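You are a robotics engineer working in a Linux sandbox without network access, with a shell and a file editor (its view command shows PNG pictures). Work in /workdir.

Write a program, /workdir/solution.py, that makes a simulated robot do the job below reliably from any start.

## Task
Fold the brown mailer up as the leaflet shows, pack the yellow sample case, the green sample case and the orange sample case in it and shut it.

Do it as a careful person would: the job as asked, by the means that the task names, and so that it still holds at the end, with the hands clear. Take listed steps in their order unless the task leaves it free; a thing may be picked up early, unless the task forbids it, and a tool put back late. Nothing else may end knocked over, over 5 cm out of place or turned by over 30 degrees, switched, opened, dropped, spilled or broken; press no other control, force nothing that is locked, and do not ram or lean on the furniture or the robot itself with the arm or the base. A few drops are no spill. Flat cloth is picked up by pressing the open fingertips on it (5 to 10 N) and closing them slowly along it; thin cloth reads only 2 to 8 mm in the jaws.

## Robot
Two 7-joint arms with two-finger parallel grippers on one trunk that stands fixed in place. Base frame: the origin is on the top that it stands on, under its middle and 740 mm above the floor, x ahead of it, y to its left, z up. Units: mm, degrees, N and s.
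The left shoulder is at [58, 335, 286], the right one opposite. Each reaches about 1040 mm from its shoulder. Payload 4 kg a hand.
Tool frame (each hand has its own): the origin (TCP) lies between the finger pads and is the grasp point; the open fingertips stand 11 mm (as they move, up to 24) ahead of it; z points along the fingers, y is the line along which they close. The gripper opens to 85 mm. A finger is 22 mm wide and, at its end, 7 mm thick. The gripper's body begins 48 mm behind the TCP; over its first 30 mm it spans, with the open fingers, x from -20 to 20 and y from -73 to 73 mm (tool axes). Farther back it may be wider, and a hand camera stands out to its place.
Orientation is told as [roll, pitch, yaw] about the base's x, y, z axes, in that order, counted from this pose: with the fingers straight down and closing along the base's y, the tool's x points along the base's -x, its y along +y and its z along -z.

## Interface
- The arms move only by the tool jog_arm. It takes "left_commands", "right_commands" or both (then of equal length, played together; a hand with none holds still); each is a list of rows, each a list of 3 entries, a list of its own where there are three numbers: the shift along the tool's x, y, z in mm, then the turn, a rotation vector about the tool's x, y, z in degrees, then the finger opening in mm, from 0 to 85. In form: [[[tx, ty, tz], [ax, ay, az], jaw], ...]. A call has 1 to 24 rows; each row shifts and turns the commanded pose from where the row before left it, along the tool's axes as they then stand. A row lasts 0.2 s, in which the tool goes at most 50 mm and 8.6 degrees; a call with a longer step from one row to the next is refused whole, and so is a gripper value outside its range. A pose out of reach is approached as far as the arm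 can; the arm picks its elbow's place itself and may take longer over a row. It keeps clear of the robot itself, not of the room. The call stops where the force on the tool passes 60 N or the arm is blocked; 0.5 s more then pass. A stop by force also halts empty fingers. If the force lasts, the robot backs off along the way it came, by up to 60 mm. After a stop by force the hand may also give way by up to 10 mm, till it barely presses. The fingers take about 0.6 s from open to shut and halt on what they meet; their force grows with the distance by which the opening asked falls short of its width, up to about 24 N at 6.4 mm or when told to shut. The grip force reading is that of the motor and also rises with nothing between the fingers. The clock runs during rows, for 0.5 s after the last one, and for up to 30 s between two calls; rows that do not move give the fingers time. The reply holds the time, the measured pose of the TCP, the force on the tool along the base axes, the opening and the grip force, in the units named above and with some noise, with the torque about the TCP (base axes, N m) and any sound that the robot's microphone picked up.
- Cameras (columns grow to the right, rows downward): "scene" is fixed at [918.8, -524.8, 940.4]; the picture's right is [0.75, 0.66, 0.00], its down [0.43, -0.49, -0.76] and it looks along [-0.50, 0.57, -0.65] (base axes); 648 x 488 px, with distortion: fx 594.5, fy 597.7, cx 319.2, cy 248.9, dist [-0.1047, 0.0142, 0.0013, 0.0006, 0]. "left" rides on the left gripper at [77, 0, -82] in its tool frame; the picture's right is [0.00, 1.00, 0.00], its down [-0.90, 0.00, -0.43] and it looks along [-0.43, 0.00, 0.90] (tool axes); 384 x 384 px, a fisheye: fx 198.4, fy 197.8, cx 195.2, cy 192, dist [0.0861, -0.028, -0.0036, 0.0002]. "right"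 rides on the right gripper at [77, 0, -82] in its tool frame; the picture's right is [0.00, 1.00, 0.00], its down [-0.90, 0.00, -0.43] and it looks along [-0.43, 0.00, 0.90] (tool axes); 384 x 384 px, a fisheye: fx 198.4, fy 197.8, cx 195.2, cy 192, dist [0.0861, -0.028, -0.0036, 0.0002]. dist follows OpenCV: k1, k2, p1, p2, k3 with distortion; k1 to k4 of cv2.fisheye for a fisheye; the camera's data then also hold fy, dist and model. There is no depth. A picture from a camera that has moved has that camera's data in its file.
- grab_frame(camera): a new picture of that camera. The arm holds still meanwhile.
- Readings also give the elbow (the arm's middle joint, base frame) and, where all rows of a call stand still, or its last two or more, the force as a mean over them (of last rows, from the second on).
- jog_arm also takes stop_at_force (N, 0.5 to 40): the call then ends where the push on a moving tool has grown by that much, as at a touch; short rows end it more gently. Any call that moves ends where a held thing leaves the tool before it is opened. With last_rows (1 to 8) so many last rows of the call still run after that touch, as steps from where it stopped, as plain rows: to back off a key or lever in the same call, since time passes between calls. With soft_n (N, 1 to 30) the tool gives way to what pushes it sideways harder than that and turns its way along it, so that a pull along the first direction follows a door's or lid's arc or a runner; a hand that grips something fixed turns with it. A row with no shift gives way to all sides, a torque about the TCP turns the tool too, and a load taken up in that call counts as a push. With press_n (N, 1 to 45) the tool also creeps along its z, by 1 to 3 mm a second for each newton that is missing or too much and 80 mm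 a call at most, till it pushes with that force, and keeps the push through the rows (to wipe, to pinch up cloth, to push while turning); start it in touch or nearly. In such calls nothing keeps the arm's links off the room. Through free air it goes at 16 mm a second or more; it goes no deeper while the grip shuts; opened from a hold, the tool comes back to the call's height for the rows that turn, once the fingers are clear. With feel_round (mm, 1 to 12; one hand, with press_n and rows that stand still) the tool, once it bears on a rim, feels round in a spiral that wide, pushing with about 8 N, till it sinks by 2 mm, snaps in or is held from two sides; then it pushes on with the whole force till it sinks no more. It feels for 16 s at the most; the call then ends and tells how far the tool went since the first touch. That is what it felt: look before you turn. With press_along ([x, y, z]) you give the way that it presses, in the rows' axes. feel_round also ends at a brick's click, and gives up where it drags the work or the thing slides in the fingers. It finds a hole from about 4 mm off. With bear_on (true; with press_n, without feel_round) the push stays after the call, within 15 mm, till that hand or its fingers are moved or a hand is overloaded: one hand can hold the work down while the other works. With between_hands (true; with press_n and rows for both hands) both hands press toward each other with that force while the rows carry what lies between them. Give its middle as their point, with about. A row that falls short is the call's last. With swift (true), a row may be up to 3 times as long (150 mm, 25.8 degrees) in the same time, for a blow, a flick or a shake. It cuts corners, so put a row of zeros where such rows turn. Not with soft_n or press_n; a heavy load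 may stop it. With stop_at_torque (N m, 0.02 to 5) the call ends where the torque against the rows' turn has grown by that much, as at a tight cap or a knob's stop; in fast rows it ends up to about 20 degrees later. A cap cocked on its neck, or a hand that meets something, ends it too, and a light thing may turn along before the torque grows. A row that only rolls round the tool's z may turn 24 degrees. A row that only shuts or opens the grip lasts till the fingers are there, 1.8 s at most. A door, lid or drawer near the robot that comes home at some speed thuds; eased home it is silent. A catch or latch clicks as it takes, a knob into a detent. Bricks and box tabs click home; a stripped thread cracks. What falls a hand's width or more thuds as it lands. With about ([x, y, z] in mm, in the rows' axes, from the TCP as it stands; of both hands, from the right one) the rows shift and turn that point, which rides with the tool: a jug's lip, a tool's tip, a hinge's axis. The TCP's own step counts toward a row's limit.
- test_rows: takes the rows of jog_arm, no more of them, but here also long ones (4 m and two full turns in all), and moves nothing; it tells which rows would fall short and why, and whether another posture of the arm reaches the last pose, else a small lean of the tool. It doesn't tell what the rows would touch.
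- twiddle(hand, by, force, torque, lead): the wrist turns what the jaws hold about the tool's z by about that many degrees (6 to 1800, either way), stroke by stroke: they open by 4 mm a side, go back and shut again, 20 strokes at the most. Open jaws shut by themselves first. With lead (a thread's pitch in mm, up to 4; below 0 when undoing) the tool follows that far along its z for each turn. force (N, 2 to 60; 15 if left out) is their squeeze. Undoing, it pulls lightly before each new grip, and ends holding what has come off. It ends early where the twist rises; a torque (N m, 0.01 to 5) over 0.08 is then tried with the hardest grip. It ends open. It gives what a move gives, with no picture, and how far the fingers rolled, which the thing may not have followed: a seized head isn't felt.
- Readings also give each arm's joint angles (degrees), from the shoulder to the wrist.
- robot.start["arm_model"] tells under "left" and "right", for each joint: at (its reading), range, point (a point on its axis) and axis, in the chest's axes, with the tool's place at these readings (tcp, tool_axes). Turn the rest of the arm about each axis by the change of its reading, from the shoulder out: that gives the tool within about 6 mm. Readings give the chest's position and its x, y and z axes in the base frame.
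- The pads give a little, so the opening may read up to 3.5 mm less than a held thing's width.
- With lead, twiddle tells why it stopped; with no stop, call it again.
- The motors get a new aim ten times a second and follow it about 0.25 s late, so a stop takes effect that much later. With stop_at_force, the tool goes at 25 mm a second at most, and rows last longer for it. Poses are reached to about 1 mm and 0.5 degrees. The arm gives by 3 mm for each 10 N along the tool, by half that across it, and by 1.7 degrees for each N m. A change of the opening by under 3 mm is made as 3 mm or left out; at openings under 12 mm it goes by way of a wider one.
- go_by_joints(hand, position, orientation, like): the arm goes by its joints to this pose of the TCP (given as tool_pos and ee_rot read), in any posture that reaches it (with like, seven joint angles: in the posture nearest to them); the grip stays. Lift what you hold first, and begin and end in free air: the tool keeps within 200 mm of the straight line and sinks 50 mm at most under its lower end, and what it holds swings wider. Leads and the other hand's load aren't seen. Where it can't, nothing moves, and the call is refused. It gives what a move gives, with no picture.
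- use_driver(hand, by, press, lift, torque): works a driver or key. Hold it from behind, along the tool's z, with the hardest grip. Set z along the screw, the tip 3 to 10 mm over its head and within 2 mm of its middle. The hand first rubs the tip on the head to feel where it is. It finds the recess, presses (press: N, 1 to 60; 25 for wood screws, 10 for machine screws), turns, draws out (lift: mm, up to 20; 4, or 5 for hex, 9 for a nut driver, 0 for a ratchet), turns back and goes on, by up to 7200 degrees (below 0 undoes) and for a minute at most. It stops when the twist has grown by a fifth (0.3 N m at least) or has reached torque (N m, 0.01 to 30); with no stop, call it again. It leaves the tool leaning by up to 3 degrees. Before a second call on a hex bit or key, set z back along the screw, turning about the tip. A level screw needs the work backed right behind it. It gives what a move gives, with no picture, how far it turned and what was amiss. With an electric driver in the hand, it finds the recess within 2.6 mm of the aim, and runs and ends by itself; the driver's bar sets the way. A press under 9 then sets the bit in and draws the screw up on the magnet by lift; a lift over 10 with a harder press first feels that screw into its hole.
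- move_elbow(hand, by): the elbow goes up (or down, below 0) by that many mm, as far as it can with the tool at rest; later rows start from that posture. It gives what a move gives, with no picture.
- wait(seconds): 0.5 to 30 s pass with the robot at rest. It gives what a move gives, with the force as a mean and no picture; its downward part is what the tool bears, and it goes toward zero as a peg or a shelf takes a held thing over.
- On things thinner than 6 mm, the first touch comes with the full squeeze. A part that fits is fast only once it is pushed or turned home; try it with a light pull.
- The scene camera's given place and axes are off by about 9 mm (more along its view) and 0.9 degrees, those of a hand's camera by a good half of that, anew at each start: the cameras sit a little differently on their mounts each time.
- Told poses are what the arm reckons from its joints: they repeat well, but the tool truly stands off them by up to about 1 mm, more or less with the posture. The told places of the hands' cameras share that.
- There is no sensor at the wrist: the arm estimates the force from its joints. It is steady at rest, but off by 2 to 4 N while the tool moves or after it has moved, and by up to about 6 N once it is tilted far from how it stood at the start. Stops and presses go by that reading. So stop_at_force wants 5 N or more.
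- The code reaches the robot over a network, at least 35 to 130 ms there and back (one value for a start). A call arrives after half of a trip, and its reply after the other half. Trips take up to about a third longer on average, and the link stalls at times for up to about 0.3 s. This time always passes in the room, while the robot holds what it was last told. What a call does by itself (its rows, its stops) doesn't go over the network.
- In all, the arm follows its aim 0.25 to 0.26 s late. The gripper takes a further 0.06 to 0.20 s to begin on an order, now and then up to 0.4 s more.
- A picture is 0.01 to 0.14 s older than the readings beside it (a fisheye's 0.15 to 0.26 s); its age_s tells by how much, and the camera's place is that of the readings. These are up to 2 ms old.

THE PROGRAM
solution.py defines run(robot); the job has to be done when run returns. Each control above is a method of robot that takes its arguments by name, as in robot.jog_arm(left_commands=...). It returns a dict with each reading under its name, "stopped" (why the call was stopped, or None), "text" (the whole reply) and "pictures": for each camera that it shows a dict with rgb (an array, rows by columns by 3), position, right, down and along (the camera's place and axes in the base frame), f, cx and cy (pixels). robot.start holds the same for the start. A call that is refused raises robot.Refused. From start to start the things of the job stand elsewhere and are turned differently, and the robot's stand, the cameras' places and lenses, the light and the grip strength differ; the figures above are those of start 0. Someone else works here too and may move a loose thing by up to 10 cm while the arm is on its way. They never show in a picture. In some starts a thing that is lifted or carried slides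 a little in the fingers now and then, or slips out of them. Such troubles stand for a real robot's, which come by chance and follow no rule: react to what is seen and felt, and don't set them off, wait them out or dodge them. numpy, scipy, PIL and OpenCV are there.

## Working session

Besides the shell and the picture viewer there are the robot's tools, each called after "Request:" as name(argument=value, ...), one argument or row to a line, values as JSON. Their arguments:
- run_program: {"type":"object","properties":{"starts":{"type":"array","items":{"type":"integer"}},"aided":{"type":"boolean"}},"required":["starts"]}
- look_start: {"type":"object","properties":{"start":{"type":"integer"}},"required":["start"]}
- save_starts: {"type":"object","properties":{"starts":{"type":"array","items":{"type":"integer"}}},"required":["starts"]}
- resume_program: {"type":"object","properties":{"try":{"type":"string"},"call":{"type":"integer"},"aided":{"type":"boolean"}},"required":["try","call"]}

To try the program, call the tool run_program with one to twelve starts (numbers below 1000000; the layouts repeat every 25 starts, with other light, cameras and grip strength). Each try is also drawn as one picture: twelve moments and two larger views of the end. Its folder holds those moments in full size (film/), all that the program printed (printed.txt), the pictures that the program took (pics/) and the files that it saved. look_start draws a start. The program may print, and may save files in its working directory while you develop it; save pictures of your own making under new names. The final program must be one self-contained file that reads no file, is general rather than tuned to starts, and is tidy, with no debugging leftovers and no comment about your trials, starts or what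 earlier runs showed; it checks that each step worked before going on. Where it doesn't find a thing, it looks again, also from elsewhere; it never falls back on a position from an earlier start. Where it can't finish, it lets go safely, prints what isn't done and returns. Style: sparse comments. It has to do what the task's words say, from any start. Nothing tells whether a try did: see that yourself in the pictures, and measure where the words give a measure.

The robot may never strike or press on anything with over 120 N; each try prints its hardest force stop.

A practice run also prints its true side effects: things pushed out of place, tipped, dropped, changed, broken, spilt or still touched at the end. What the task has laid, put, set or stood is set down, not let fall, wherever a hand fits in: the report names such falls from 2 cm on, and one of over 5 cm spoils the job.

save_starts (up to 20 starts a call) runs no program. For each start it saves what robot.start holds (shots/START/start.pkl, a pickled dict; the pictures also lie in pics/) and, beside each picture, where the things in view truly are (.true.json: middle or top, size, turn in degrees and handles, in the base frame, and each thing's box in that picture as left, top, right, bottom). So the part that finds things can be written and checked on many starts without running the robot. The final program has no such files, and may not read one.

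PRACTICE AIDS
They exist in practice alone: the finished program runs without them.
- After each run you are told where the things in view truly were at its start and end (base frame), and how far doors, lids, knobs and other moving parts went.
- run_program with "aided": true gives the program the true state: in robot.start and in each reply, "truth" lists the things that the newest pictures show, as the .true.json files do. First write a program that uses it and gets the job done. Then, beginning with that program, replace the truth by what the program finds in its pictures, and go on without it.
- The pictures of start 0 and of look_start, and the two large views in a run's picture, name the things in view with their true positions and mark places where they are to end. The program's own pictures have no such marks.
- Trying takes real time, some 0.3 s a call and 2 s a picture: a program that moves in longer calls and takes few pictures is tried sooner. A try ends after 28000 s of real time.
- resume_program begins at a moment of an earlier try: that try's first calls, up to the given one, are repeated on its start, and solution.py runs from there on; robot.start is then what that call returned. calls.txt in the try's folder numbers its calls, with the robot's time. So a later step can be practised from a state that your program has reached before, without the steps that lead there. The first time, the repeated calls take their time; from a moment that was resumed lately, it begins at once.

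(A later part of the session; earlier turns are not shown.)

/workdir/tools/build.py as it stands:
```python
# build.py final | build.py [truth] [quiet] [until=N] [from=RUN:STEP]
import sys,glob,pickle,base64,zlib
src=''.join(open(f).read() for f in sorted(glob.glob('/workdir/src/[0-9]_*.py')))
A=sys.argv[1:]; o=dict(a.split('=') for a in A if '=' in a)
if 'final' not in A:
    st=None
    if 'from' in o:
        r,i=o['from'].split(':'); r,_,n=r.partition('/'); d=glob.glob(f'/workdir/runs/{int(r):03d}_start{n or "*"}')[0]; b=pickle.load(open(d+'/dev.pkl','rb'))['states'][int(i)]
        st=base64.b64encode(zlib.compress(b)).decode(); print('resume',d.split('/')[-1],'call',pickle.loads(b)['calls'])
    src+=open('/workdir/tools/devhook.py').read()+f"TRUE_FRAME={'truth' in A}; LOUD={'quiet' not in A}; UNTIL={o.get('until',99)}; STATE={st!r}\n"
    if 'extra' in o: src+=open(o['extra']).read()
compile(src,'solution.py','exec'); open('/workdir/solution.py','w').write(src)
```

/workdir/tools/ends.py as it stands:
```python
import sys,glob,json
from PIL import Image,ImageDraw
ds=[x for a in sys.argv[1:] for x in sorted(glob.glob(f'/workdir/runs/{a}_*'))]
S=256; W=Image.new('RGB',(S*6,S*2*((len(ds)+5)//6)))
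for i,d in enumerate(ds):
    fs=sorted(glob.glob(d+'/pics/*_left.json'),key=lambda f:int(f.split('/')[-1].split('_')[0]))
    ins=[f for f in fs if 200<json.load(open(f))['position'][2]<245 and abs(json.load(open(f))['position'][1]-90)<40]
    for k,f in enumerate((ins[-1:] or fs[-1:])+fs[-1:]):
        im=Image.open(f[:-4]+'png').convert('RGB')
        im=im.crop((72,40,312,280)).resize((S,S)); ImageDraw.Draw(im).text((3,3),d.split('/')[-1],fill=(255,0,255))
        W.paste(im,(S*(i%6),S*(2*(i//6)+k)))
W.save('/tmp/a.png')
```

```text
truly, parts that move: brown mailer right front ear turns from 90 (shut) to 0 (open) degrees: -0 at the start, -14.6 to 157.6 on the way, 89.5 at the end; brown mailer left front ear turns from 90 (shut) to 0 (open) degrees: -0 at the start, -14.6 to 159.3 on the way, 89.5 at the end; brown mailer right inner wall turns from 90 (shut) to 0 (open) degrees: 0 at the start, 0 to 109.4 on the way, 94.3 at the end; brown mailer right wall top turns from 90 (shut) to 0 (open) degrees: 0 at the start, 0 to 98.2 on the way, 85 at the end; brown mailer right outer wall turns from 90 (shut) to 0 (open) degrees: -0 at the start, -0.1 to 90.4 on the way, 89.6 at the end; brown mailer left inner wall turns from 90 (shut) to 0 (open) degrees: 0 at the start, 0 to 109.2 on the way, 97.7 at the end; brown mailer front wall turns from 90 (shut) to 0 (open) degrees: 0 at the start, 0 to 142 on the way, 89.2 at the end; brown mailer left wall top turns from 90 (shut) to 0 (open) degrees: 0 at the start, -0.4 to 99 on the way, 81.5 at the end
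The mailer is folded, packed and shut.

start 156: the program ran to its end; ended at 820 s after 389 calls; force stops 0; side effects: none; picture: runs/079_start156/film.png
truly, at the start (base frame, mm): brown mailer middle [202.0, 83.0, 2.0], turned 76.0 degrees; yellow sample case middle [303.0, -204.0, 9.0], turned -20.0 degrees; brown mailer inside top [198.0, 84.0, 3.0], turned 76.0 degrees; green sample case middle [92.0, -230.0, 9.0], turned 34.0 degrees; orange sample case middle [193.0, 459.0, 9.0], turned 65.0 degrees; brown mailer left front ear middle [255.0, -53.0, 2.0], turned to -0.0 degrees (shut 90.0, open 0.0); brown mailer front wall middle [285.0, 62.0, 2.0], turned to 0.0 degrees (shut 90.0, open 0.0); brown mailer right front ear middle [313.0, 177.0, 2.0], turned to -0.0 degrees (shut 90.0, open 0.0); brown mailer left outer wall middle [170.0, -43.0, 2.0], turned to -0.0 degrees (shut 90.0, open 0.0); brown mailer right inner wall middle [251.0, 276.0, 2.0], turned to 0.0 degrees (shut 90.0, open 0.0); brown mailer left wall top middle [162.0, -77.0, 2.0], turned to 0.0 degrees (shut 90.0, open 0.0); brown mailer right wall top middle [243.0, 242.0, 2.0], turned to 0.0 degrees (shut 90.0, open 0.0); brown mailer left inner wall middle [153.0, -110.0, 2.0], turned to 0.0 degrees (shut 90.0, open 0.0); brown mailer right outer wall middle [234.0, 209.0, 2.0], turned to -0.0 degrees (shut 90.0, open 0.0); red cord reel middle [260.0, -325.0, 15.0], turned 90.0 degrees; brown mailer left back ear middle [91.0, -12.0, 2.0], turned to 0.0 degrees (shut 90.0, open 0.0)
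truly, at the end (base frame, mm): brown mailer right wall top middle [338.0, 184.0, 65.0], turned to 84.9 degrees (shut 90.0, open 0.0); brown mailer left wall top middle [338.0, -6.0, 65.0], turned to 84.2 degrees (shut 90.0, open 0.0); brown mailer right outer wall middle [338.0, 188.0, 33.0], turned to 89.6 degrees (shut 90.0, open 0.0); brown mailer left outer wall middle [339.0, -9.0, 33.0], turned to 89.6 degrees (shut 90.0, open 0.0); brown mailer right lid wing middle [337.0, 174.0, 39.0], turned to 94.5 degrees (shut 90.0, open 0.0); brown mailer left lid wing middle [337.0, 3.0, 39.0], turned to 93.3 degrees (shut 90.0, open 0.0); brown mailer right inner wall middle [338.0, 181.0, 34.0], turned to 94.4 degrees (shut 90.0, open 0.0); brown mailer left inner wall middle [338.0, -2.0, 34.0], turned to 95.2 degrees (shut 90.0, open 0.0); brown mailer lid middle [338.0, 89.0, 62.0], turned to 91.4 degrees (shut 90.0, open 0.0); brown mailer back wall middle [285.0, 89.0, 33.0], turned to 91.1 degrees (shut 90.0, open 0.0); red cord reel middle [260.0, -325.0, 15.0], turned 90.0 degrees; brown mailer front wall middle [393.0, 89.0, 33.0], turned to 89.2 degrees (shut 90.0, open 0.0); rod knob middle [150.0, -330.0, 11.0], turned -90.0 degrees; blue cord reel middle [230.0, -425.0, 15.0], turned 90.0 degrees; yellow cord reel middle [110.0, -420.0, 15.0], turned 90.0 degrees
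truly, parts that move: brown mailer left front ear turns from 90 (shut) to 0 (open) degrees: -0 at the start, -14.1 to 158.6 on the way, 89.5 at the end; brown mailer front wall turns from 90 (shut) to 0 (open) degrees: 0 at the start, 0 to 141.7 on the way, 89.2 at the end; brown mailer right front ear turns from 90 (shut) to 0 (open) degrees: -0 at the start, -14.1 to 156.6 on the way, 89.5 at the end; brown mailer left outer wall turns from 90 (shut) to 0 (open) degrees: -0 at the start, -0 to 90.4 on the way, 89.6 at the end; brown mailer right inner wall turns from 90 (shut) to 0 (open) degrees: 0 at the start, 0 to 109.5 on the way, 94.4 at the end; brown mailer left wall top turns from 90 (shut) to 0 (open) degrees: 0 at the start, -0.4 to 98.7 on the way, 84.2 at the end; brown mailer right wall top turns from 90 (shut) to 0 (open) degrees: 0 at the start, 0 to 98.9 on the way, 84.9 at the end; brown mailer left inner wall turns from 90 (shut) to 0 (open) degrees: 0 at the start, 0 to 108.7 on the way, 95.2 at the end
The mailer is folded, packed and shut.

start 157: the program ran to its end; ended at 839 s after 398 calls; force stops 1, the hardest at 60 N; side effects: none; picture: runs/079_start157/film.png
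truly, at the start (base frame, mm): brown mailer middle [239.0, 94.0, 2.0], turned 90.0 degrees; yellow sample case middle [79.0, -123.0, 9.0], turned 1.0 degrees; brown mailer inside top [235.0, 94.0, 3.0], turned 90.0 degrees; green sample case middle [149.0, -209.0, 9.0], turned 148.0 degrees; orange sample case middle [297.0, 413.0, 9.0], turned 151.0 degrees; brown mailer left front ear middle [323.0, -25.0, 2.0], turned to -0.0 degrees (shut 90.0, open 0.0); brown mailer front wall middle [324.0, 94.0, 2.0], turned to 0.0 degrees (shut 90.0, open 0.0); brown mailer left outer wall middle [239.0, -36.0, 2.0], turned to -0.0 degrees (shut 90.0, open 0.0); brown mailer left wall top middle [239.0, -71.0, 2.0], turned to 0.0 degrees (shut 90.0, open 0.0); brown mailer left inner wall middle [239.0, -105.0, 2.0], turned to 0.0 degrees (shut 90.0, open 0.0); brown mailer left back ear middle [155.0, -25.0, 2.0], turned to 0.0 degrees (shut 90.0, open 0.0); brown mailer right front ear middle [323.0, 213.0, 2.0], turned to -0.0 degrees (shut 90.0, open 0.0); brown mailer back wall middle [153.0, 94.0, 2.0], turned to -0.0 degrees (shut 90.0, open 0.0); brown mailer right outer wall middle [239.0, 224.0, 2.0], turned to -0.0 degrees (shut 90.0, open 0.0); brown mailer left lid wing middle [69.0, -16.0, 2.0], turned to 0.0 degrees (shut 90.0, open 0.0); brown mailer right wall top middle [239.0, 259.0, 2.0], turned to 0.0 degrees (shut 90.0, open 0.0)
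truly, at the end (base frame, mm): brown mailer left wall top middle [345.0, -7.0, 65.0], turned to 82.9 degrees (shut 90.0, open 0.0); brown mailer right wall top middle [338.0, 183.0, 65.0], turned to 87.6 degrees (shut 90.0, open 0.0); brown mailer left outer wall middle [346.0, -11.0, 33.0], turned to 89.6 degrees (shut 90.0, open 0.0); brown mailer right outer wall middle [338.0, 186.0, 33.0], turned to 89.6 degrees (shut 90.0, open 0.0); brown mailer right lid wing middle [337.0, 174.0, 39.0], turned to 92.2 degrees (shut 90.0, open 0.0); brown mailer left lid wing middle [344.0, 2.0, 39.0], turned to 92.7 degrees (shut 90.0, open 0.0); brown mailer left inner wall middle [345.0, -4.0, 34.0], turned to 96.3 degrees (shut 90.0, open 0.0); brown mailer right inner wall middle [338.0, 179.0, 34.0], turned to 91.7 degrees (shut 90.0, open 0.0); brown mailer lid middle [341.0, 88.0, 62.0], turned to 91.3 degrees (shut 90.0, open 0.0); brown mailer back wall middle [288.0, 86.0, 33.0], turned to 91.2 degrees (shut 90.0, open 0.0); brown mailer front wall middle [396.0, 90.0, 33.0], turned to 89.2 degrees (shut 90.0, open 0.0); red cord reel middle [260.0, -375.0, 15.0], turned 90.0 degrees; rod knob middle [150.0, -380.0, 11.0], turned -90.0 degrees; blue cord reel middle [230.0, -475.0, 15.0], turned 90.0 degrees
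truly, parts that move: brown mailer left front ear turns from 90 (shut) to 0 (open) degrees: -0 at the start, -14.4 to 157.4 on the way, 89.5 at the end; brown mailer front wall turns from 90 (shut) to 0 (open) degrees: 0 at the start, 0 to 141.8 on the way, 89.2 at the end; brown mailer left outer wall turns from 90 (shut) to 0 (open) degrees: -0 at the start, -0 to 90.4 on the way, 89.6 at the end; brown mailer left wall top turns from 90 (shut) to 0 (open) degrees: 0 at the start, -0.4 to 98.3 on the way, 82.9 at the end; brown mailer left inner wall turns from 90 (shut) to 0 (open) degrees: 0 at the start, 0 to 108.9 on the way, 96.3 at the end; brown mailer left back ear turns from 90 (shut) to 0 (open) degrees: 0 at the start, -66.6 to 152.1 on the way, 89.5 at the end; brown mailer right front ear turns from 90 (shut) to 0 (open) degrees: -0 at the start, -14.4 to 158.4 on the way, 89.5 at the end; brown mailer back wall turns from 90 (shut) to 0 (open) degrees: -0 at the start, -0 to 159.2 on the way, 91.2 at the end
The mailer is folded, packed and shut.

start 158: the program ran to its end; ended at 831 s after 378 calls; force stops 0; side effects: none; picture: runs/079_start158/film.png
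truly, at the start (base frame, mm): brown mailer middle [276.0, 106.0, 2.0], turned 93.0 degrees; yellow sample case middle [275.0, -212.0, 9.0], turned -83.0 degrees; brown mailer inside top [272.0, 106.0, 3.0], turned 93.0 degrees; green sample case middle [-5.0, -197.0, 9.0], turned -110.0 degrees; orange sample case middle [265.0, 447.0, 9.0], turned -80.0 degrees; brown mailer left front ear middle [367.0, -7.0, 2.0], turned to -0.0 degrees (shut 90.0, open 0.0); brown mailer left inner wall middle [288.0, -92.0, 2.0], turned to 0.0 degrees (shut 90.0, open 0.0); brown mailer left wall top middle [286.0, -58.0, 2.0], turned to 0.0 degrees (shut 90.0, open 0.0); brown mailer left outer wall middle [284.0, -23.0, 2.0], turned to -0.0 degrees (shut 90.0, open 0.0); brown mailer right front ear middle [352.0, 230.0, 2.0], turned to -0.0 degrees (shut 90.0, open 0.0); brown mailer front wall middle [361.0, 112.0, 2.0], turned to 0.0 degrees (shut 90.0, open 0.0); brown mailer left back ear middle [199.0, -17.0, 2.0], turned to 0.0 degrees (shut 90.0, open 0.0); brown mailer right inner wall middle [264.0, 305.0, 2.0], turned to 0.0 degrees (shut 90.0, open 0.0); brown mailer right wall top middle [266.0, 271.0, 2.0], turned to 0.0 degrees (shut 90.0, open 0.0); red cord reel middle [260.0, -325.0, 15.0], turned 90.0 degrees; brown mailer right outer wall middle [268.0, 236.0, 2.0], turned to -0.0 degrees (shut 90.0, open 0.0)
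truly, at the end (base frame, mm): brown mailer left wall top middle [337.0, -4.0, 65.0], turned to 81.1 degrees (shut 90.0, open 0.0); brown mailer right wall top middle [328.0, 186.0, 65.0], turned to 85.1 degrees (shut 90.0, open 0.0); brown mailer left outer wall middle [337.0, -7.0, 33.0], turned to 89.6 degrees (shut 90.0, open 0.0); brown mailer left lid wing middle [336.0, 5.0, 39.0], turned to 92.7 degrees (shut 90.0, open 0.0); brown mailer right outer wall middle [327.0, 189.0, 33.0], turned to 89.6 degrees (shut 90.0, open 0.0); brown mailer right lid wing middle [327.0, 176.0, 39.0], turned to 93.4 degrees (shut 90.0, open 0.0); brown mailer left inner wall middle [337.0, 0.0, 35.0], turned to 98.1 degrees (shut 90.0, open 0.0); brown mailer right inner wall middle [328.0, 182.0, 34.0], turned to 94.2 degrees (shut 90.0, open 0.0); brown mailer lid middle [332.0, 91.0, 62.0], turned to 91.3 degrees (shut 90.0, open 0.0); brown mailer back wall middle [279.0, 88.0, 33.0], turned to 91.2 degrees (shut 90.0, open 0.0); red cord reel middle [260.0, -325.0, 15.0], turned 90.0 degrees; brown mailer front wall middle [387.0, 94.0, 33.0], turned to 89.2 degrees (shut 90.0, open 0.0); rod knob middle [150.0, -330.0, 11.0], turned -90.0 degrees; blue cord reel middle [230.0, -425.0, 15.0], turned 90.0 degrees; yellow cord reel middle [110.0, -420.0, 15.0], turned 90.0 degrees
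truly, parts that move: brown mailer left front ear turns from 90 (shut) to 0 (open) degrees: -0 at the start, -15.8 to 158.1 on the way, 89.5 at the end; brown mailer left inner wall turns from 90 (shut) to 0 (open) degrees: 0 at the start, 0 to 109 on the way, 98.1 at the end; brown mailer left wall top turns from 90 (shut) to 0 (open) degrees: 0 at the start, -0.4 to 98.6 on the way, 81.1 at the end; brown mailer left outer wall turns from 90 (shut) to 0 (open) degrees: -0 at the start, -0 to 90.4 on the way, 89.6 at the end; brown mailer right front ear turns from 90 (shut) to 0 (open) degrees: -0 at the start, -15.8 to 158.3 on the way, 89.5 at the end; brown mailer front wall turns from 90 (shut) to 0 (open) degrees: 0 at the start, 0 to 142.2 on the way, 89.2 at the end; brown mailer left back ear turns from 90 (shut) to 0 (open) degrees: 0 at the start, -63.4 to 157.4 on the way, 89.5 at the end; brown mailer right inner wall turns from 90 (shut) to 0 (open) degrees: 0 at the start, 0 to 109.1 on the way, 94.2 at the end
The mailer is folded, packed and shut.

start 159: the program ran to its end; ended at 897 s after 431 calls; force stops 0; side effects: none; picture: runs/079_start159/film.png
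truly, at the start (base frame, mm): brown mailer middle [192.0, 161.0, 2.0], turned 56.0 degrees; yellow sample case middle [270.0, -182.0, 9.0], turned 123.0 degrees; brown mailer inside top [189.0, 163.0, 3.0], turned 56.0 degrees; green sample case middle [109.0, -219.0, 9.0], turned -23.0 degrees; orange sample case middle [198.0, 424.0, 9.0], turned -14.0 degrees; brown mailer front wall middle [263.0, 114.0, 2.0], turned to 0.0 degrees (shut 90.0, open 0.0); brown mailer right front ear middle [328.0, 213.0, 2.0], turned to -0.0 degrees (shut 90.0, open 0.0); brown mailer left front ear middle [196.0, 15.0, 2.0], turned to -0.0 degrees (shut 90.0, open 0.0); brown mailer right inner wall middle [302.0, 327.0, 2.0], turned to 0.0 degrees (shut 90.0, open 0.0); brown mailer right outer wall middle [264.0, 269.0, 2.0], turned to -0.0 degrees (shut 90.0, open 0.0); brown mailer left outer wall middle [120.0, 53.0, 2.0], turned to -0.0 degrees (shut 90.0, open 0.0); brown mailer right wall top middle [283.0, 298.0, 2.0], turned to 0.0 degrees (shut 90.0, open 0.0); brown mailer left wall top middle [101.0, 23.0, 2.0], turned to 0.0 degrees (shut 90.0, open 0.0); brown mailer left inner wall middle [82.0, -5.0, 2.0], turned to 0.0 degrees (shut 90.0, open 0.0); brown mailer back wall middle [121.0, 208.0, 2.0], turned to -0.0 degrees (shut 90.0, open 0.0)
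truly, at the end (base frame, mm): brown mailer right wall top middle [341.0, 183.0, 65.0], turned to 84.8 degrees (shut 90.0, open 0.0); brown mailer left wall top middle [339.0, -7.0, 65.0], turned to 82.6 degrees (shut 90.0, open 0.0); brown mailer right outer wall middle [342.0, 186.0, 33.0], turned to 89.6 degrees (shut 90.0, open 0.0); brown mailer right lid wing middle [340.0, 173.0, 39.0], turned to 94.3 degrees (shut 90.0, open 0.0); brown mailer left outer wall middle [339.0, -11.0, 33.0], turned to 89.6 degrees (shut 90.0, open 0.0); brown mailer left lid wing middle [338.0, 2.0, 39.0], turned to 92.6 degrees (shut 90.0, open 0.0); brown mailer right inner wall middle [341.0, 179.0, 34.0], turned to 94.5 degrees (shut 90.0, open 0.0); brown mailer left inner wall middle [339.0, -3.0, 34.0], turned to 96.7 degrees (shut 90.0, open 0.0); brown mailer lid middle [340.0, 88.0, 62.0], turned to 91.4 degrees (shut 90.0, open 0.0); brown mailer back wall middle [287.0, 89.0, 33.0], turned to 91.1 degrees (shut 90.0, open 0.0); red cord reel middle [260.0, -325.0, 15.0], turned 90.0 degrees; brown mailer tuck flap middle [392.0, 87.0, 32.0], turned to 88.1 degrees (shut 90.0, open 0.0); brown mailer front wall middle [395.0, 87.0, 33.0], turned to 89.3 degrees (shut 90.0, open 0.0); rod knob middle [150.0, -330.0, 11.0], turned -90.0 degrees; blue cord reel middle [230.0, -425.0, 15.0], turned 90.0 degrees; yellow cord reel middle [110.0, -420.0, 15.0], turned 90.0 degrees
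truly, parts that move: brown mailer front wall turns from 90 (shut) to 0 (open) degrees: 0 at the start, 0 to 142 on the way, 89.3 at the end; brown mailer right front ear turns from 90 (shut) to 0 (open) degrees: -0 at the start, -14.7 to 156.2 on the way, 89.5 at the end; brown mailer left front ear turns from 90 (shut) to 0 (open) degrees: -0 at the start, -14.7 to 156.4 on the way, 89.5 at the end; brown mailer right inner wall turns from 90 (shut) to 0 (open) degrees: 0 at the start, 0 to 108.8 on the way, 94.5 at the end; brown mailer right outer wall turns from 90 (shut) to 0 (open) degrees: -0 at the start, -0 to 90.4 on the way, 89.6 at the end; brown mailer left outer wall turns from 90 (shut) to 0 (open) degrees: -0 at the start, -0 to 90.4 on the way, 89.6 at the end; brown mailer right wall top turns from 90 (shut) to 0 (open) degrees: 0 at the start, 0 to 98.3 on the way, 84.8 at the end; brown mailer left wall top turns from 90 (shut) to 0 (open) degrees: 0 at the start, -0.3 to 98.5 on the way, 82.6 at the end
The mailer is folded, packed and shut.

start 160: the program ran to its end; ended at 879 s after 420 calls; force stops 0; side effects: none; picture: runs/079_start160/film.png
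truly, at the start (base frame, mm): brown mailer middle [212.0, 176.0, 2.0], turned 102.0 degrees; yellow sample case middle [220.0, -147.0, 9.0], turned 41.0 degrees; brown mailer inside top [208.0, 176.0, 3.0], turned 102.0 degrees; green sample case middle [67.0, -172.0, 9.0], turned -61.0 degrees; orange sample case middle [240.0, 465.0, 9.0], turned 148.0 degrees; brown mailer left front ear middle [318.0, 77.0, 2.0], turned to -0.0 degrees (shut 90.0, open 0.0); brown mailer left wall top middle [245.0, 15.0, 2.0], turned to 0.0 degrees (shut 90.0, open 0.0); brown mailer left inner wall middle [251.0, -19.0, 2.0], turned to 0.0 degrees (shut 90.0, open 0.0); brown mailer left outer wall middle [238.0, 49.0, 2.0], turned to -0.0 degrees (shut 90.0, open 0.0); brown mailer front wall middle [295.0, 193.0, 2.0], turned to 0.0 degrees (shut 90.0, open 0.0); brown mailer left back ear middle [153.0, 43.0, 2.0], turned to 0.0 degrees (shut 90.0, open 0.0); brown mailer back wall middle [128.0, 159.0, 2.0], turned to -0.0 degrees (shut 90.0, open 0.0); brown mailer right front ear middle [270.0, 310.0, 2.0], turned to -0.0 degrees (shut 90.0, open 0.0); brown mailer left lid wing middle [67.0, 34.0, 2.0], turned to 0.0 degrees (shut 90.0, open 0.0); brown mailer right outer wall middle [185.0, 304.0, 2.0], turned to -0.0 degrees (shut 90.0, open 0.0)
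truly, at the end (base frame, mm): brown mailer right wall top middle [327.0, 185.0, 65.0], turned to 84.7 degrees (shut 90.0, open 0.0); brown mailer left wall top middle [333.0, -5.0, 65.0], turned to 83.1 degrees (shut 90.0, open 0.0); brown mailer right outer wall middle [327.0, 188.0, 33.0], turned to 89.6 degrees (shut 90.0, open 0.0); brown mailer right lid wing middle [327.0, 176.0, 39.0], turned to 92.7 degrees (shut 90.0, open 0.0); brown mailer left outer wall middle [333.0, -9.0, 33.0], turned to 89.6 degrees (shut 90.0, open 0.0); brown mailer left lid wing middle [332.0, 5.0, 39.0], turned to 94.3 degrees (shut 90.0, open 0.0); brown mailer right inner wall middle [327.0, 181.0, 34.0], turned to 94.7 degrees (shut 90.0, open 0.0); brown mailer left inner wall middle [333.0, -1.0, 34.0], turned to 96.2 degrees (shut 90.0, open 0.0); brown mailer lid middle [330.0, 90.0, 62.0], turned to 91.2 degrees (shut 90.0, open 0.0); brown mailer back wall middle [277.0, 88.0, 33.0], turned to 91.2 degrees (shut 90.0, open 0.0); red cord reel middle [260.0, -325.0, 15.0], turned 90.0 degrees; brown mailer front wall middle [385.0, 92.0, 33.0], turned to 89.2 degrees (shut 90.0, open 0.0); rod knob middle [150.0, -330.0, 11.0], turned -90.0 degrees; blue cord reel middle [230.0, -425.0, 15.0], turned 90.0 degrees; yellow cord reel middle [110.0, -420.0, 15.0], turned 90.0 degrees
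truly, parts that move: brown mailer left front ear turns from 90 (shut) to 0 (open) degrees: -0 at the start, -16 to 156.7 on the way, 89.5 at the end; brown mailer left wall top turns from 90 (shut) to 0 (open) degrees: 0 at the start, -0.4 to 98.6 on the way, 83.1 at the end; brown mailer left inner wall turns from 90 (shut) to 0 (open) degrees: 0 at the start, 0 to 109.4 on the way, 96.2 at the end; brown mailer left outer wall turns from 90 (shut) to 0 (open) degrees: -0 at the start, -0.1 to 90.4 on the way, 89.6 at the end; brown mailer front wall turns from 90 (shut) to 0 (open) degrees: 0 at the start, 0 to 142.3 on the way, 89.2 at the end; brown mailer left back ear turns from 90 (shut) to 0 (open) degrees: 0 at the start, -60.9 to 156.2 on the way, 89.5 at the end; brown mailer back wall turns from 90 (shut) to 0 (open) degrees: -0 at the start, -0 to 157.5 on the way, 91.2 at the end; brown mailer right front ear turns from 90 (shut) to 0 (open) degrees: -0 at the start, -16 to 157.8 on the way, 89.5 at the end
The mailer is folded, packed and shut.

start 161: the program ran to its end; ended at 814 s after 375 calls; force stops 0; side effects: none; picture: runs/079_start161/film.png
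truly, at the start (base frame, mm): brown mailer middle [200.0, 147.0, 2.0], turned 121.0 degrees; yellow sample case middle [263.0, -202.0, 9.0], turned -118.0 degrees; brown mailer inside top [196.0, 145.0, 3.0], turned 121.0 degrees; green sample case middle [76.0, -169.0, 9.0], turned -139.0 degrees; orange sample case middle [252.0, 428.0, 9.0], turned 8.0 degrees; brown mailer left inner wall middle [303.0, -23.0, 2.0], turned to 0.0 degrees (shut 90.0, open 0.0); brown mailer left front ear middle [333.0, 89.0, 2.0], turned to -0.0 degrees (shut 90.0, open 0.0); brown mailer left wall top middle [285.0, 6.0, 2.0], turned to 0.0 degrees (shut 90.0, open 0.0); brown mailer left outer wall middle [267.0, 36.0, 2.0], turned to -0.0 degrees (shut 90.0, open 0.0); brown mailer left back ear middle [189.0, 2.0, 2.0], turned to 0.0 degrees (shut 90.0, open 0.0); brown mailer front wall middle [272.0, 191.0, 2.0], turned to 0.0 degrees (shut 90.0, open 0.0); brown mailer back wall middle [126.0, 102.0, 2.0], turned to -0.0 degrees (shut 90.0, open 0.0); brown mailer left lid wing middle [112.0, -35.0, 2.0], turned to 0.0 degrees (shut 90.0, open 0.0); brown mailer right front ear middle [210.0, 292.0, 2.0], turned to -0.0 degrees (shut 90.0, open 0.0); brown mailer lid middle [55.0, 59.0, 2.0], turned to -0.0 degrees (shut 90.0, open 0.0)
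truly, at the end (base frame, mm): brown mailer left wall top middle [348.0, -7.0, 65.0], turned to 81.8 degrees (shut 90.0, open 0.0); brown mailer right wall top middle [337.0, 183.0, 65.0], turned to 82.5 degrees (shut 90.0, open 0.0); brown mailer left outer wall middle [349.0, -10.0, 33.0], turned to 89.6 degrees (shut 90.0, open 0.0); brown mailer left lid wing middle [347.0, 3.0, 39.0], turned to 93.7 degrees (shut 90.0, open 0.0); brown mailer right outer wall middle [337.0, 187.0, 33.0], turned to 89.6 degrees (shut 90.0, open 0.0); brown mailer right lid wing middle [336.0, 175.0, 39.0], turned to 90.7 degrees (shut 90.0, open 0.0); brown mailer left inner wall middle [348.0, -3.0, 35.0], turned to 97.5 degrees (shut 90.0, open 0.0); brown mailer right inner wall middle [337.0, 180.0, 34.0], turned to 96.8 degrees (shut 90.0, open 0.0); brown mailer lid middle [342.0, 88.0, 62.0], turned to 91.4 degrees (shut 90.0, open 0.0); brown mailer back wall middle [289.0, 85.0, 33.0], turned to 91.1 degrees (shut 90.0, open 0.0); red cord reel middle [260.0, -325.0, 15.0], turned 90.0 degrees; brown mailer front wall middle [397.0, 92.0, 33.0], turned to 89.3 degrees (shut 90.0, open 0.0); rod knob middle [150.0, -330.0, 11.0], turned -90.0 degrees; blue cord reel middle [230.0, -425.0, 15.0], turned 90.0 degrees; yellow cord reel middle [110.0, -420.0, 15.0], turned 90.0 degrees
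truly, parts that move: brown mailer left inner wall turns from 90 (shut) to 0 (open) degrees: 0 at the start, 0 to 109 on the way, 97.5 at the end; brown mailer left front ear turns from 90 (shut) to 0 (open) degrees: -0 at the start, -12.5 to 157.2 on the way, 89.5 at the end; brown mailer left wall top turns from 90 (shut) to 0 (open) degrees: 0 at the start, -0.4 to 98.8 on the way, 81.8 at the end; brown mailer left outer wall turns from 90 (shut) to 0 (open) degrees: -0 at the start, -0 to 90.4 on the way, 89.6 at the end; brown mailer left back ear turns from 90 (shut) to 0 (open) degrees: 0 at the start, -66.8 to 154.3 on the way, 89.5 at the end; brown mailer front wall turns from 90 (shut) to 0 (open) degrees: 0 at the start, 0 to 140.9 on the way, 89.3 at the end; brown mailer back wall turns from 90 (shut) to 0 (open) degrees: -0 at the start, -0 to 159.3 on the way, 91.1 at the end; brown mailer left lid wing turns from 90 (shut) to 0 (open) degrees: 0 at the start, 0 to 161.5 on the way, 93.7 at the end
The mailer is folded, packed and shut.
```

```bash
cd /workdir && cp solution.py solution_final079.py && cp -r src src_bak079 && python3 tools/ends.py 079; grep -n -i -E "stop|force" runs/079_start157/calls.txt | head; wc -l runs/079_start157/calls.txt; ls runs/079_start157/film; cat runs/079_start157/printed.txt; head -5 runs/079_start157/calls.txt
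```

```text
398 runs/079_start157/calls.txt
00_0s.png
01_43s.png
02_67s.png
03_101s.png
04_151s.png
05_189s.png
06_276s.png
07_346s.png
08_488s.png
09_673s.png
10_751s.png
11_839s.png
The mailer is folded, packed and shut.
1 3.9 s jog_arm
2 4.0 s grab_frame
3 4.1 s grab_frame
4 7.4 s jog_arm
5 15.6 s go_by_joints
```

View /tmp/a.png

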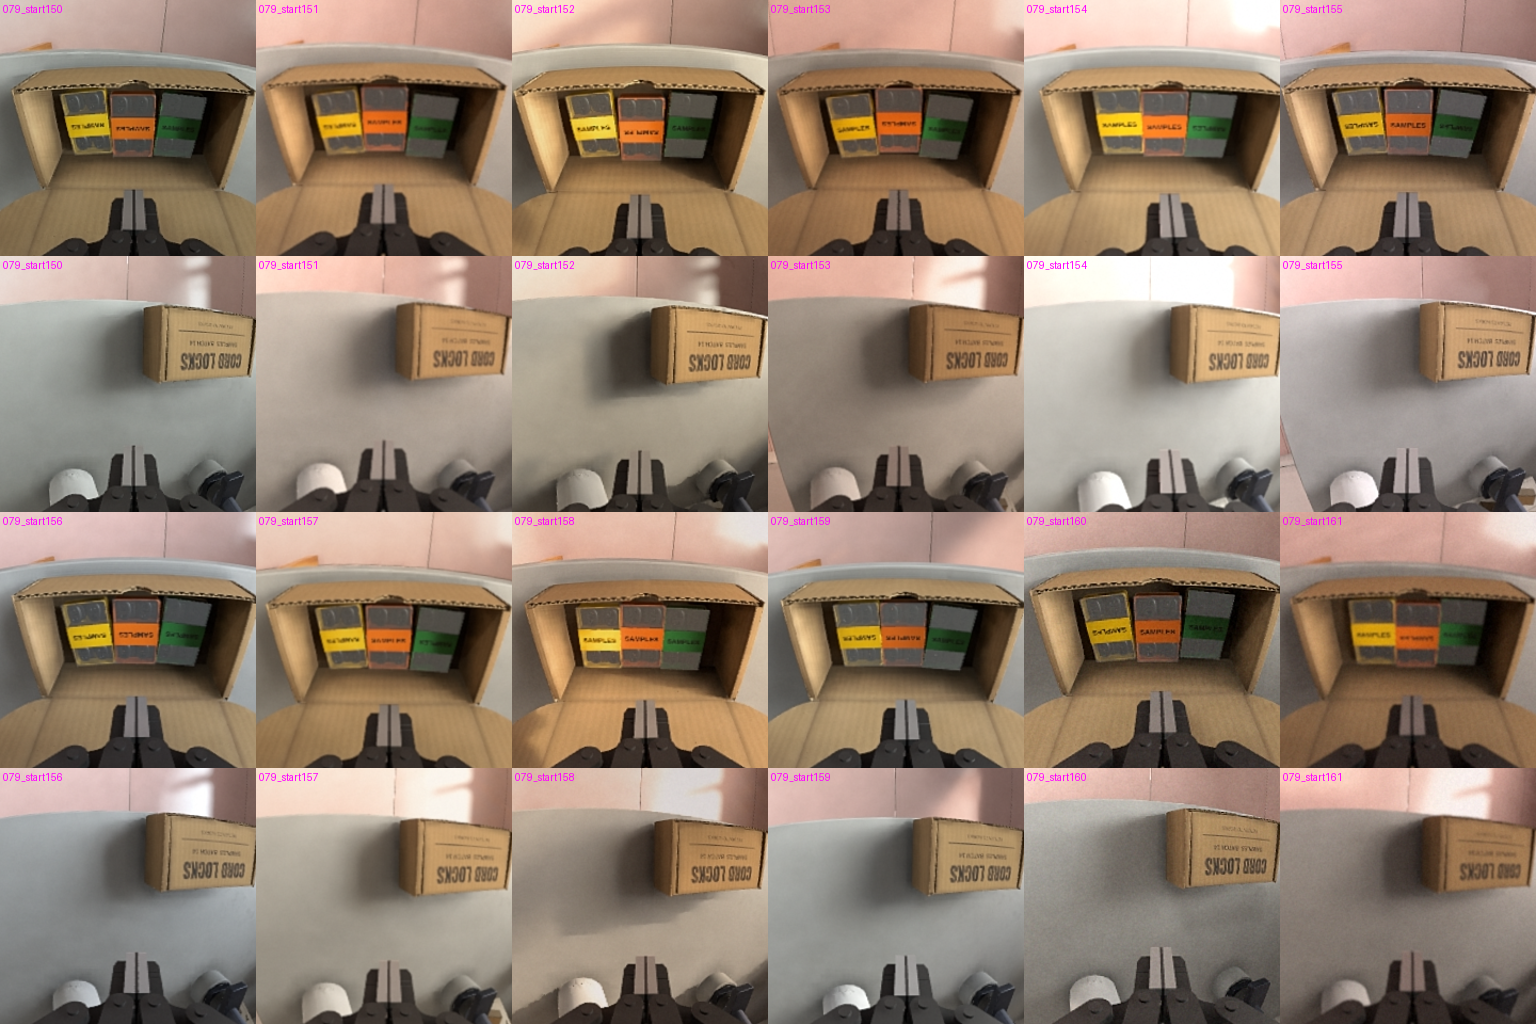

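```bash
cd /workdir && python3 - <<'E'
def seq(n):
    L=[l.split() for l in open(f'runs/079_start{n}/calls.txt')]
    out=[];s=''
    for l in L:
        c={'jog_arm':'j','grab_frame':'G','go_by_joints':'S','test_rows':'t'}[l[3]]
        if c!='G' and s.endswith('G'): out.append((s,l[0],l[1])); s=''
        s+=c
    out.append((s,'',''))
    return out
a,b=seq(157),seq(158)
import difflib
sm=difflib.SequenceMatcher(None,[x[0] for x in a],[x[0] for x in b],autojunk=False)
for op,i1,i2,j1,j2 in sm.get_opcodes():
    if op!='equal': print(op,a[i1:i2],'|',[x[0] for x in b[j1:j2]])
E
```

```text
delete [('jjjjjjjjSjSjGG', '41', '77.0'), ('jjjjjGG', '48', '87.0')] | []
replace [('jjjjtjjjjjjjStjG', '260', '553.3')] | ['jjjjjG', 'jjStjG']
replace [('jjG', '304', '617.9')] | ['jjjG']
insert [] | ['jjjG']
```

View /workdir/runs/079_start157/film.png

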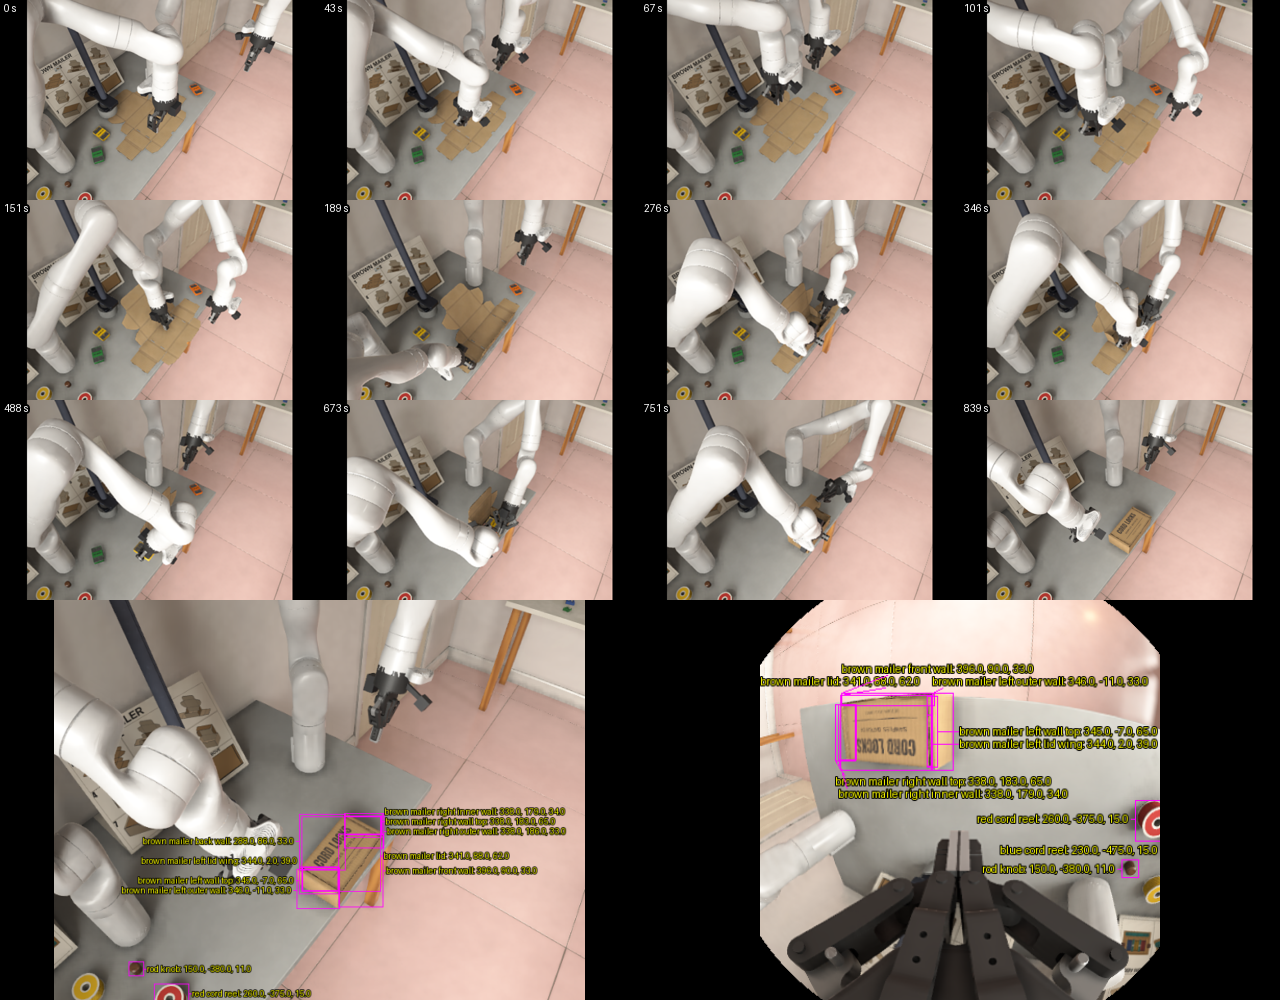

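```bash
cd /workdir && sed -n 20,48p runs/079_start157/calls.txt | tr '\n' ';'; python3 tools/build.py until=2
```

```text
20 48.0 s jog_arm;21 48.8 s go_by_joints;22 49.5 s jog_arm;23 50.3 s go_by_joints;24 52.9 s jog_arm;25 53.0 s grab_frame;26 53.1 s grab_frame;27 54.9 s jog_arm;28 56.5 s jog_arm;29 58.0 s jog_arm;30 59.9 s jog_arm;31 62.5 s jog_arm;32 63.8 s jog_arm;33 66.6 s jog_arm;34 67.5 s jog_arm;35 69.3 s go_by_joints;36 70.2 s jog_arm;37 72.2 s go_by_joints;38 74.8 s jog_arm;39 74.8 s grab_frame;40 74.9 s grab_frame;41 77.0 s jog_arm;42 78.6 s jog_arm;43 82.0 s jog_arm;44 82.7 s jog_arm;45 84.9 s jog_arm;46 85.0 s grab_frame;47 85.1 s grab_frame;48 87.0 s jog_arm;
```

Request:
run_program(
  starts=[157],
  aided=true,
)

```text
start 157: the program ran to its end; ended at 92 s after 47 calls; force stops 1, the hardest at 60 N; side effects: none; picture: runs/080_start157/film.png
truly, at the start (base frame, mm): brown mailer middle [239.0, 94.0, 2.0], turned 90.0 degrees; yellow sample case middle [79.0, -123.0, 9.0], turned 1.0 degrees; brown mailer inside top [235.0, 94.0, 3.0], turned 90.0 degrees; green sample case middle [149.0, -209.0, 9.0], turned 148.0 degrees; orange sample case middle [297.0, 413.0, 9.0], turned 151.0 degrees; brown mailer left front ear middle [323.0, -25.0, 2.0], turned to -0.0 degrees (shut 90.0, open 0.0); brown mailer front wall middle [324.0, 94.0, 2.0], turned to 0.0 degrees (shut 90.0, open 0.0); brown mailer left outer wall middle [239.0, -36.0, 2.0], turned to -0.0 degrees (shut 90.0, open 0.0); brown mailer left wall top middle [239.0, -71.0, 2.0], turned to 0.0 degrees (shut 90.0, open 0.0); brown mailer left inner wall middle [239.0, -105.0, 2.0], turned to 0.0 degrees (shut 90.0, open 0.0); brown mailer left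 back ear middle [155.0, -25.0, 2.0], turned to 0.0 degrees (shut 90.0, open 0.0); brown mailer right front ear middle [323.0, 213.0, 2.0], turned to -0.0 degrees (shut 90.0, open 0.0); brown mailer back wall middle [153.0, 94.0, 2.0], turned to -0.0 degrees (shut 90.0, open 0.0); brown mailer right outer wall middle [239.0, 224.0, 2.0], turned to -0.0 degrees (shut 90.0, open 0.0); brown mailer left lid wing middle [69.0, -16.0, 2.0], turned to 0.0 degrees (shut 90.0, open 0.0); brown mailer right wall top middle [239.0, 259.0, 2.0], turned to 0.0 degrees (shut 90.0, open 0.0)
truly, at the end (base frame, mm): brown mailer middle [328.0, 91.0, 2.0], turned 91.0 degrees; yellow sample case middle [79.0, -123.0, 9.0], turned 1.0 degrees; brown mailer inside top [324.0, 91.0, 3.0], turned 91.0 degrees; green sample case middle [149.0, -209.0, 9.0], turned 148.0 degrees; orange sample case middle [297.0, 413.0, 9.0], turned 151.0 degrees; brown mailer right outer wall middle [327.0, 221.0, 2.0], turned to 0.0 degrees (shut 90.0, open 0.0); brown mailer left outer wall middle [329.0, -39.0, 2.0], turned to -0.0 degrees (shut 90.0, open 0.0); brown mailer left wall top middle [329.0, -74.0, 2.0], turned to 0.7 degrees (shut 90.0, open 0.0); brown mailer right wall top middle [326.0, 256.0, 2.0], turned to 1.2 degrees (shut 90.0, open 0.0); brown mailer left back ear middle [245.0, -29.0, 2.0], turned to 0.1 degrees (shut 90.0, open 0.0); brown mailer right back ear middle [243.0, 209.0, 2.0], turned to 0.1 degrees (shut 90.0, open 0.0); brown mailer left inner wall middle [330.0, -108.0, 2.0], turned to -0.0 degrees (shut 90.0, open 0.0); brown mailer right inner wall middle [326.0, 290.0, 2.0], turned to -0.0 degrees (shut 90.0, open 0.0); brown mailer right front ear middle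 [411.0, 210.0, 2.0], turned to 0.1 degrees (shut 90.0, open 0.0); brown mailer left front ear middle [413.0, -27.0, 2.0], turned to 0.1 degrees (shut 90.0, open 0.0); brown mailer back wall middle [242.0, 90.0, 2.0], turned to 0.0 degrees (shut 90.0, open 0.0)
truly, parts that move: brown mailer left front ear turns from 90 (shut) to 0 (open) degrees: -0 at the start, -0 to 0.1 on the way, 0.1 at the end; brown mailer front wall turns from 90 (shut) to 0 (open) degrees: 0 at the start, 0 to 0.1 on the way, 0.1 at the end; brown mailer left outer wall turns from 90 (shut) to 0 (open) degrees: -0 at the start, -0 to -0 on the way, -0 at the end; brown mailer left wall top turns from 90 (shut) to 0 (open) degrees: 0 at the start, 0 to 0.7 on the way, 0.7 at the end; brown mailer left inner wall turns from 90 (shut) to 0 (open) degrees: 0 at the start, 0 to 0 on the way, -0 at the end; brown mailer left back ear turns from 90 (shut) to 0 (open) degrees: 0 at the start, 0 to 0.1 on the way, 0.1 at the end; brown mailer right front ear turns from 90 (shut) to 0 (open) degrees: -0 at the start, -0 to 0.1 on the way, 0.1 at the end; brown mailer back wall turns from 90 (shut) to 0 (open) degrees: -0 at the start, -0 to -0 on the way, 0 at the end
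  fit v2 q=0.94 err 1.0 -0.0 -0.1 t0  m(0.2 0.3 0.3 1.1 3.5 3.7) m(-0.4 -0.0 0.7 -2.8 3.7 5.9)
  yellow v2 err 0.1 0.4 -0.6 true 79 -123 1 9 0
  green v2 err -0.2 -1.3 -0.7 true 149 -209 148 9 0
  orange v2 err 1.5 -0.1 -0.2 true 297 413 151 9 0
0 look the table over: None 37s cpu 14 | 239 94 0 t0 
1 move cases out of the way: None 52s cpu 0 | 239 94 0 t0 
  fit v8 q=0.87 err 1.0 -0.1 -0.1 t0 
  call 29 stopped in row 16 (left hand): the force on the tool passed its limit at 60 N (the readings are from after the stops so far: 1, the hardest at 60 N
  ! slide the blank to the table's edge call 29: Failed('stopped in row 16 (left hand): the force on the tool passed its limit at 60 N (the readings are from after the stop); the commanded pose is now
  call 30 None stops so far: 1, the hardest at 60 N
  call 31 None stops so far: 1, the hardest at 60 N
  call 32 None stops so far: 1, the hardest at 60 N
  call 33 None stops so far: 1, the hardest at 60 N
  call 34 None stops so far: 1, the hardest at 60 N
  call 36 None stops so far: 1, the hardest at 60 N
  call 38 None stops so far: 1, the hardest at 60 N
  fit v10 q=0.88 err 2.0 -0.4 -0.4 t0 
  call 41 None stops so far: 1, the hardest at 60 N
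  call 42 None stops so far: 1, the hardest at 60 N
  call 43 None stops so far: 1, the hardest at 60 N
  call 44 None stops so far: 1, the hardest at 60 N
  call 45 None stops so far: 1, the hardest at 60 N
  fit v12 q=0.89 err 1.1 -0.7 -0.5 t0 
2 slide the blank to the table's edge: None 91s cpu 3 | 328 91 1 t0
```

```bash
cd /workdir && sed -n '/== 2/,$p' runs/080_start157/log.txt | grep -v -E "^  File|^    |None stops" | cut -c1-260; grep -h -A7 '== 2' runs/07[34]*/log.txt runs/06[1-8]*/log.txt | grep -E 's l\(.* r\(' | grep -E ' 2[0-9]\) F| 1[0-9]\) F' | cut -c1-130 | head -60
```

```text
== 2 slide the blank to the table's edge from call 19
20 53s l(348 310 304) F(-2 2 -2) g0  | 239 94 0 t0 
21 54s l(348 310 304) F(-2 2 -2) g0  | 239 94 0 t0 
22 55s r(350 -130 304) F(1 0 -2) g0  | 239 94 0 t0 
23 56s r(350 -130 304) F(1 0 -2) g0  | 239 94 0 t0 
24 58s l(214 214 174) F(-1 1 -2) g0 r(214 -26 174) F(3 0 -2) g0  | 239 94 0 t0 
  fit v8 q=0.87 err 1.0 -0.1 -0.1 t0 
27 61s l(244 214 36) F(-1 1 0) g0 r(244 -26 36) F(1 1 -2) g0  | 239 94 0 t0 
28 62s l(244 214 28) F(-0 0 18) g0 r(244 -26 28) F(-1 -4 15) g0  | 239 94 0 t0 
  call 29 stopped in row 16 (left hand): the force on the tool passed its limit at 60 N (the readings are from after the stops so far: 1, the hardest at 60 N
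29 66s l(333 211 29) F(-2 1 2) g0 r(336 -28 29) F(0 -0 -1) g0  | 318 92 1 t0 
Traceback (most recent call last):
<run_path>.Failed: stopped in row 16 (left hand): the force on the tool passed its limit at 60 N (the readings are from after the stop); the commanded pose is now the measured one

30 68s l(334 211 29) F(0 2 1) g14  | 318 92 1 t0 
31 70s l(337 209 304) F(-2 2 0) g14  | 318 92 1 t0 
32 72s r(337 -28 29) F(1 -1 0) g14  | 318 92 1 t0 
33 74s r(340 -28 303) F(1 0 -3) g14  | 318 92 1 t0 
34 76s l(337 210 303) F(-1 2 -1) g0  | 318 92 1 t0 
35 77s l(347 310 304) F(-2 2 -2) g0  | 318 92 1 t0 
36 78s r(340 -28 303) F(1 -0 -2) g0  | 318 92 1 t0 
37 80s r(351 -130 304) F(0 0 -0) g0  | 318 92 1 t0 
38 82s l(214 214 174) F(0 -1 -3) g0 r(214 -26 173) F(-1 0 1) g0  | 318 92 1 t0 
  fit v10 q=0.88 err 2.0 -0.4 -0.4 t0 
41 86s l(323 212 36) F(-2 3 -0) g0 r(325 -28 35) F(2 1 -1) g0  | 318 92 1 t0 
42 87s l(323 212 28) F(-4 2 15) g0 r(326 -28 28) F(-2 -3 12) g0  | 318 92 1 t0 
43 88s l(334 210 28) F(-9 1 18) g0 r(336 -29 28) F(-6 1 12) g0  | 327 91 1 t0 
44 89s l(338 209 47) F(0 4 -2) g0 r(338 -31 48) F(0 -1 -1) g0  | 328 91 1 t0 
45 91s l(306 209 173) F(-1 4 -4) g0 r(306 -31 173) F(3 1 -1) g0  | 328 91 1 t0 
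  fit v12 q=0.89 err 1.1 -0.7 -0.5 t0 
2 slide the blank to the table's edge: None 91s cpu 3 | 328 91 1 t0 
17 40s l(284 187 28) F(-2 2 14) g0 r(223 -45 28) F(-1 -2 17) g0  | 249 72 -14 t0 
18 45s l(339 211 28) F(-6 -3 14) g0 r(347 -26 28) F(-7 -1 14) g0  | 321 87 -3 t0 
17 40s l(285 186 28) F(-1 2 14) g0 r(223 -45 28) F(-2 -2 17) g0  | 249 72 -14 t0 
18 45s l(338 211 28) F(-6 -4 15) g0 r(345 -25 28) F(-7 -0 14) g0  | 321 87 -3 t0 
35 73s l(201 136 28) F(-2 -0 16) g0 r(253 -99 27) F(-2 -1 15) g0  | 194 11 12 t0 
36 77s l(316 189 28) F(-9 -4 18) g0 r(332 -49 27) F(-5 -4 13) g0  | 279 63 5 t0 
```

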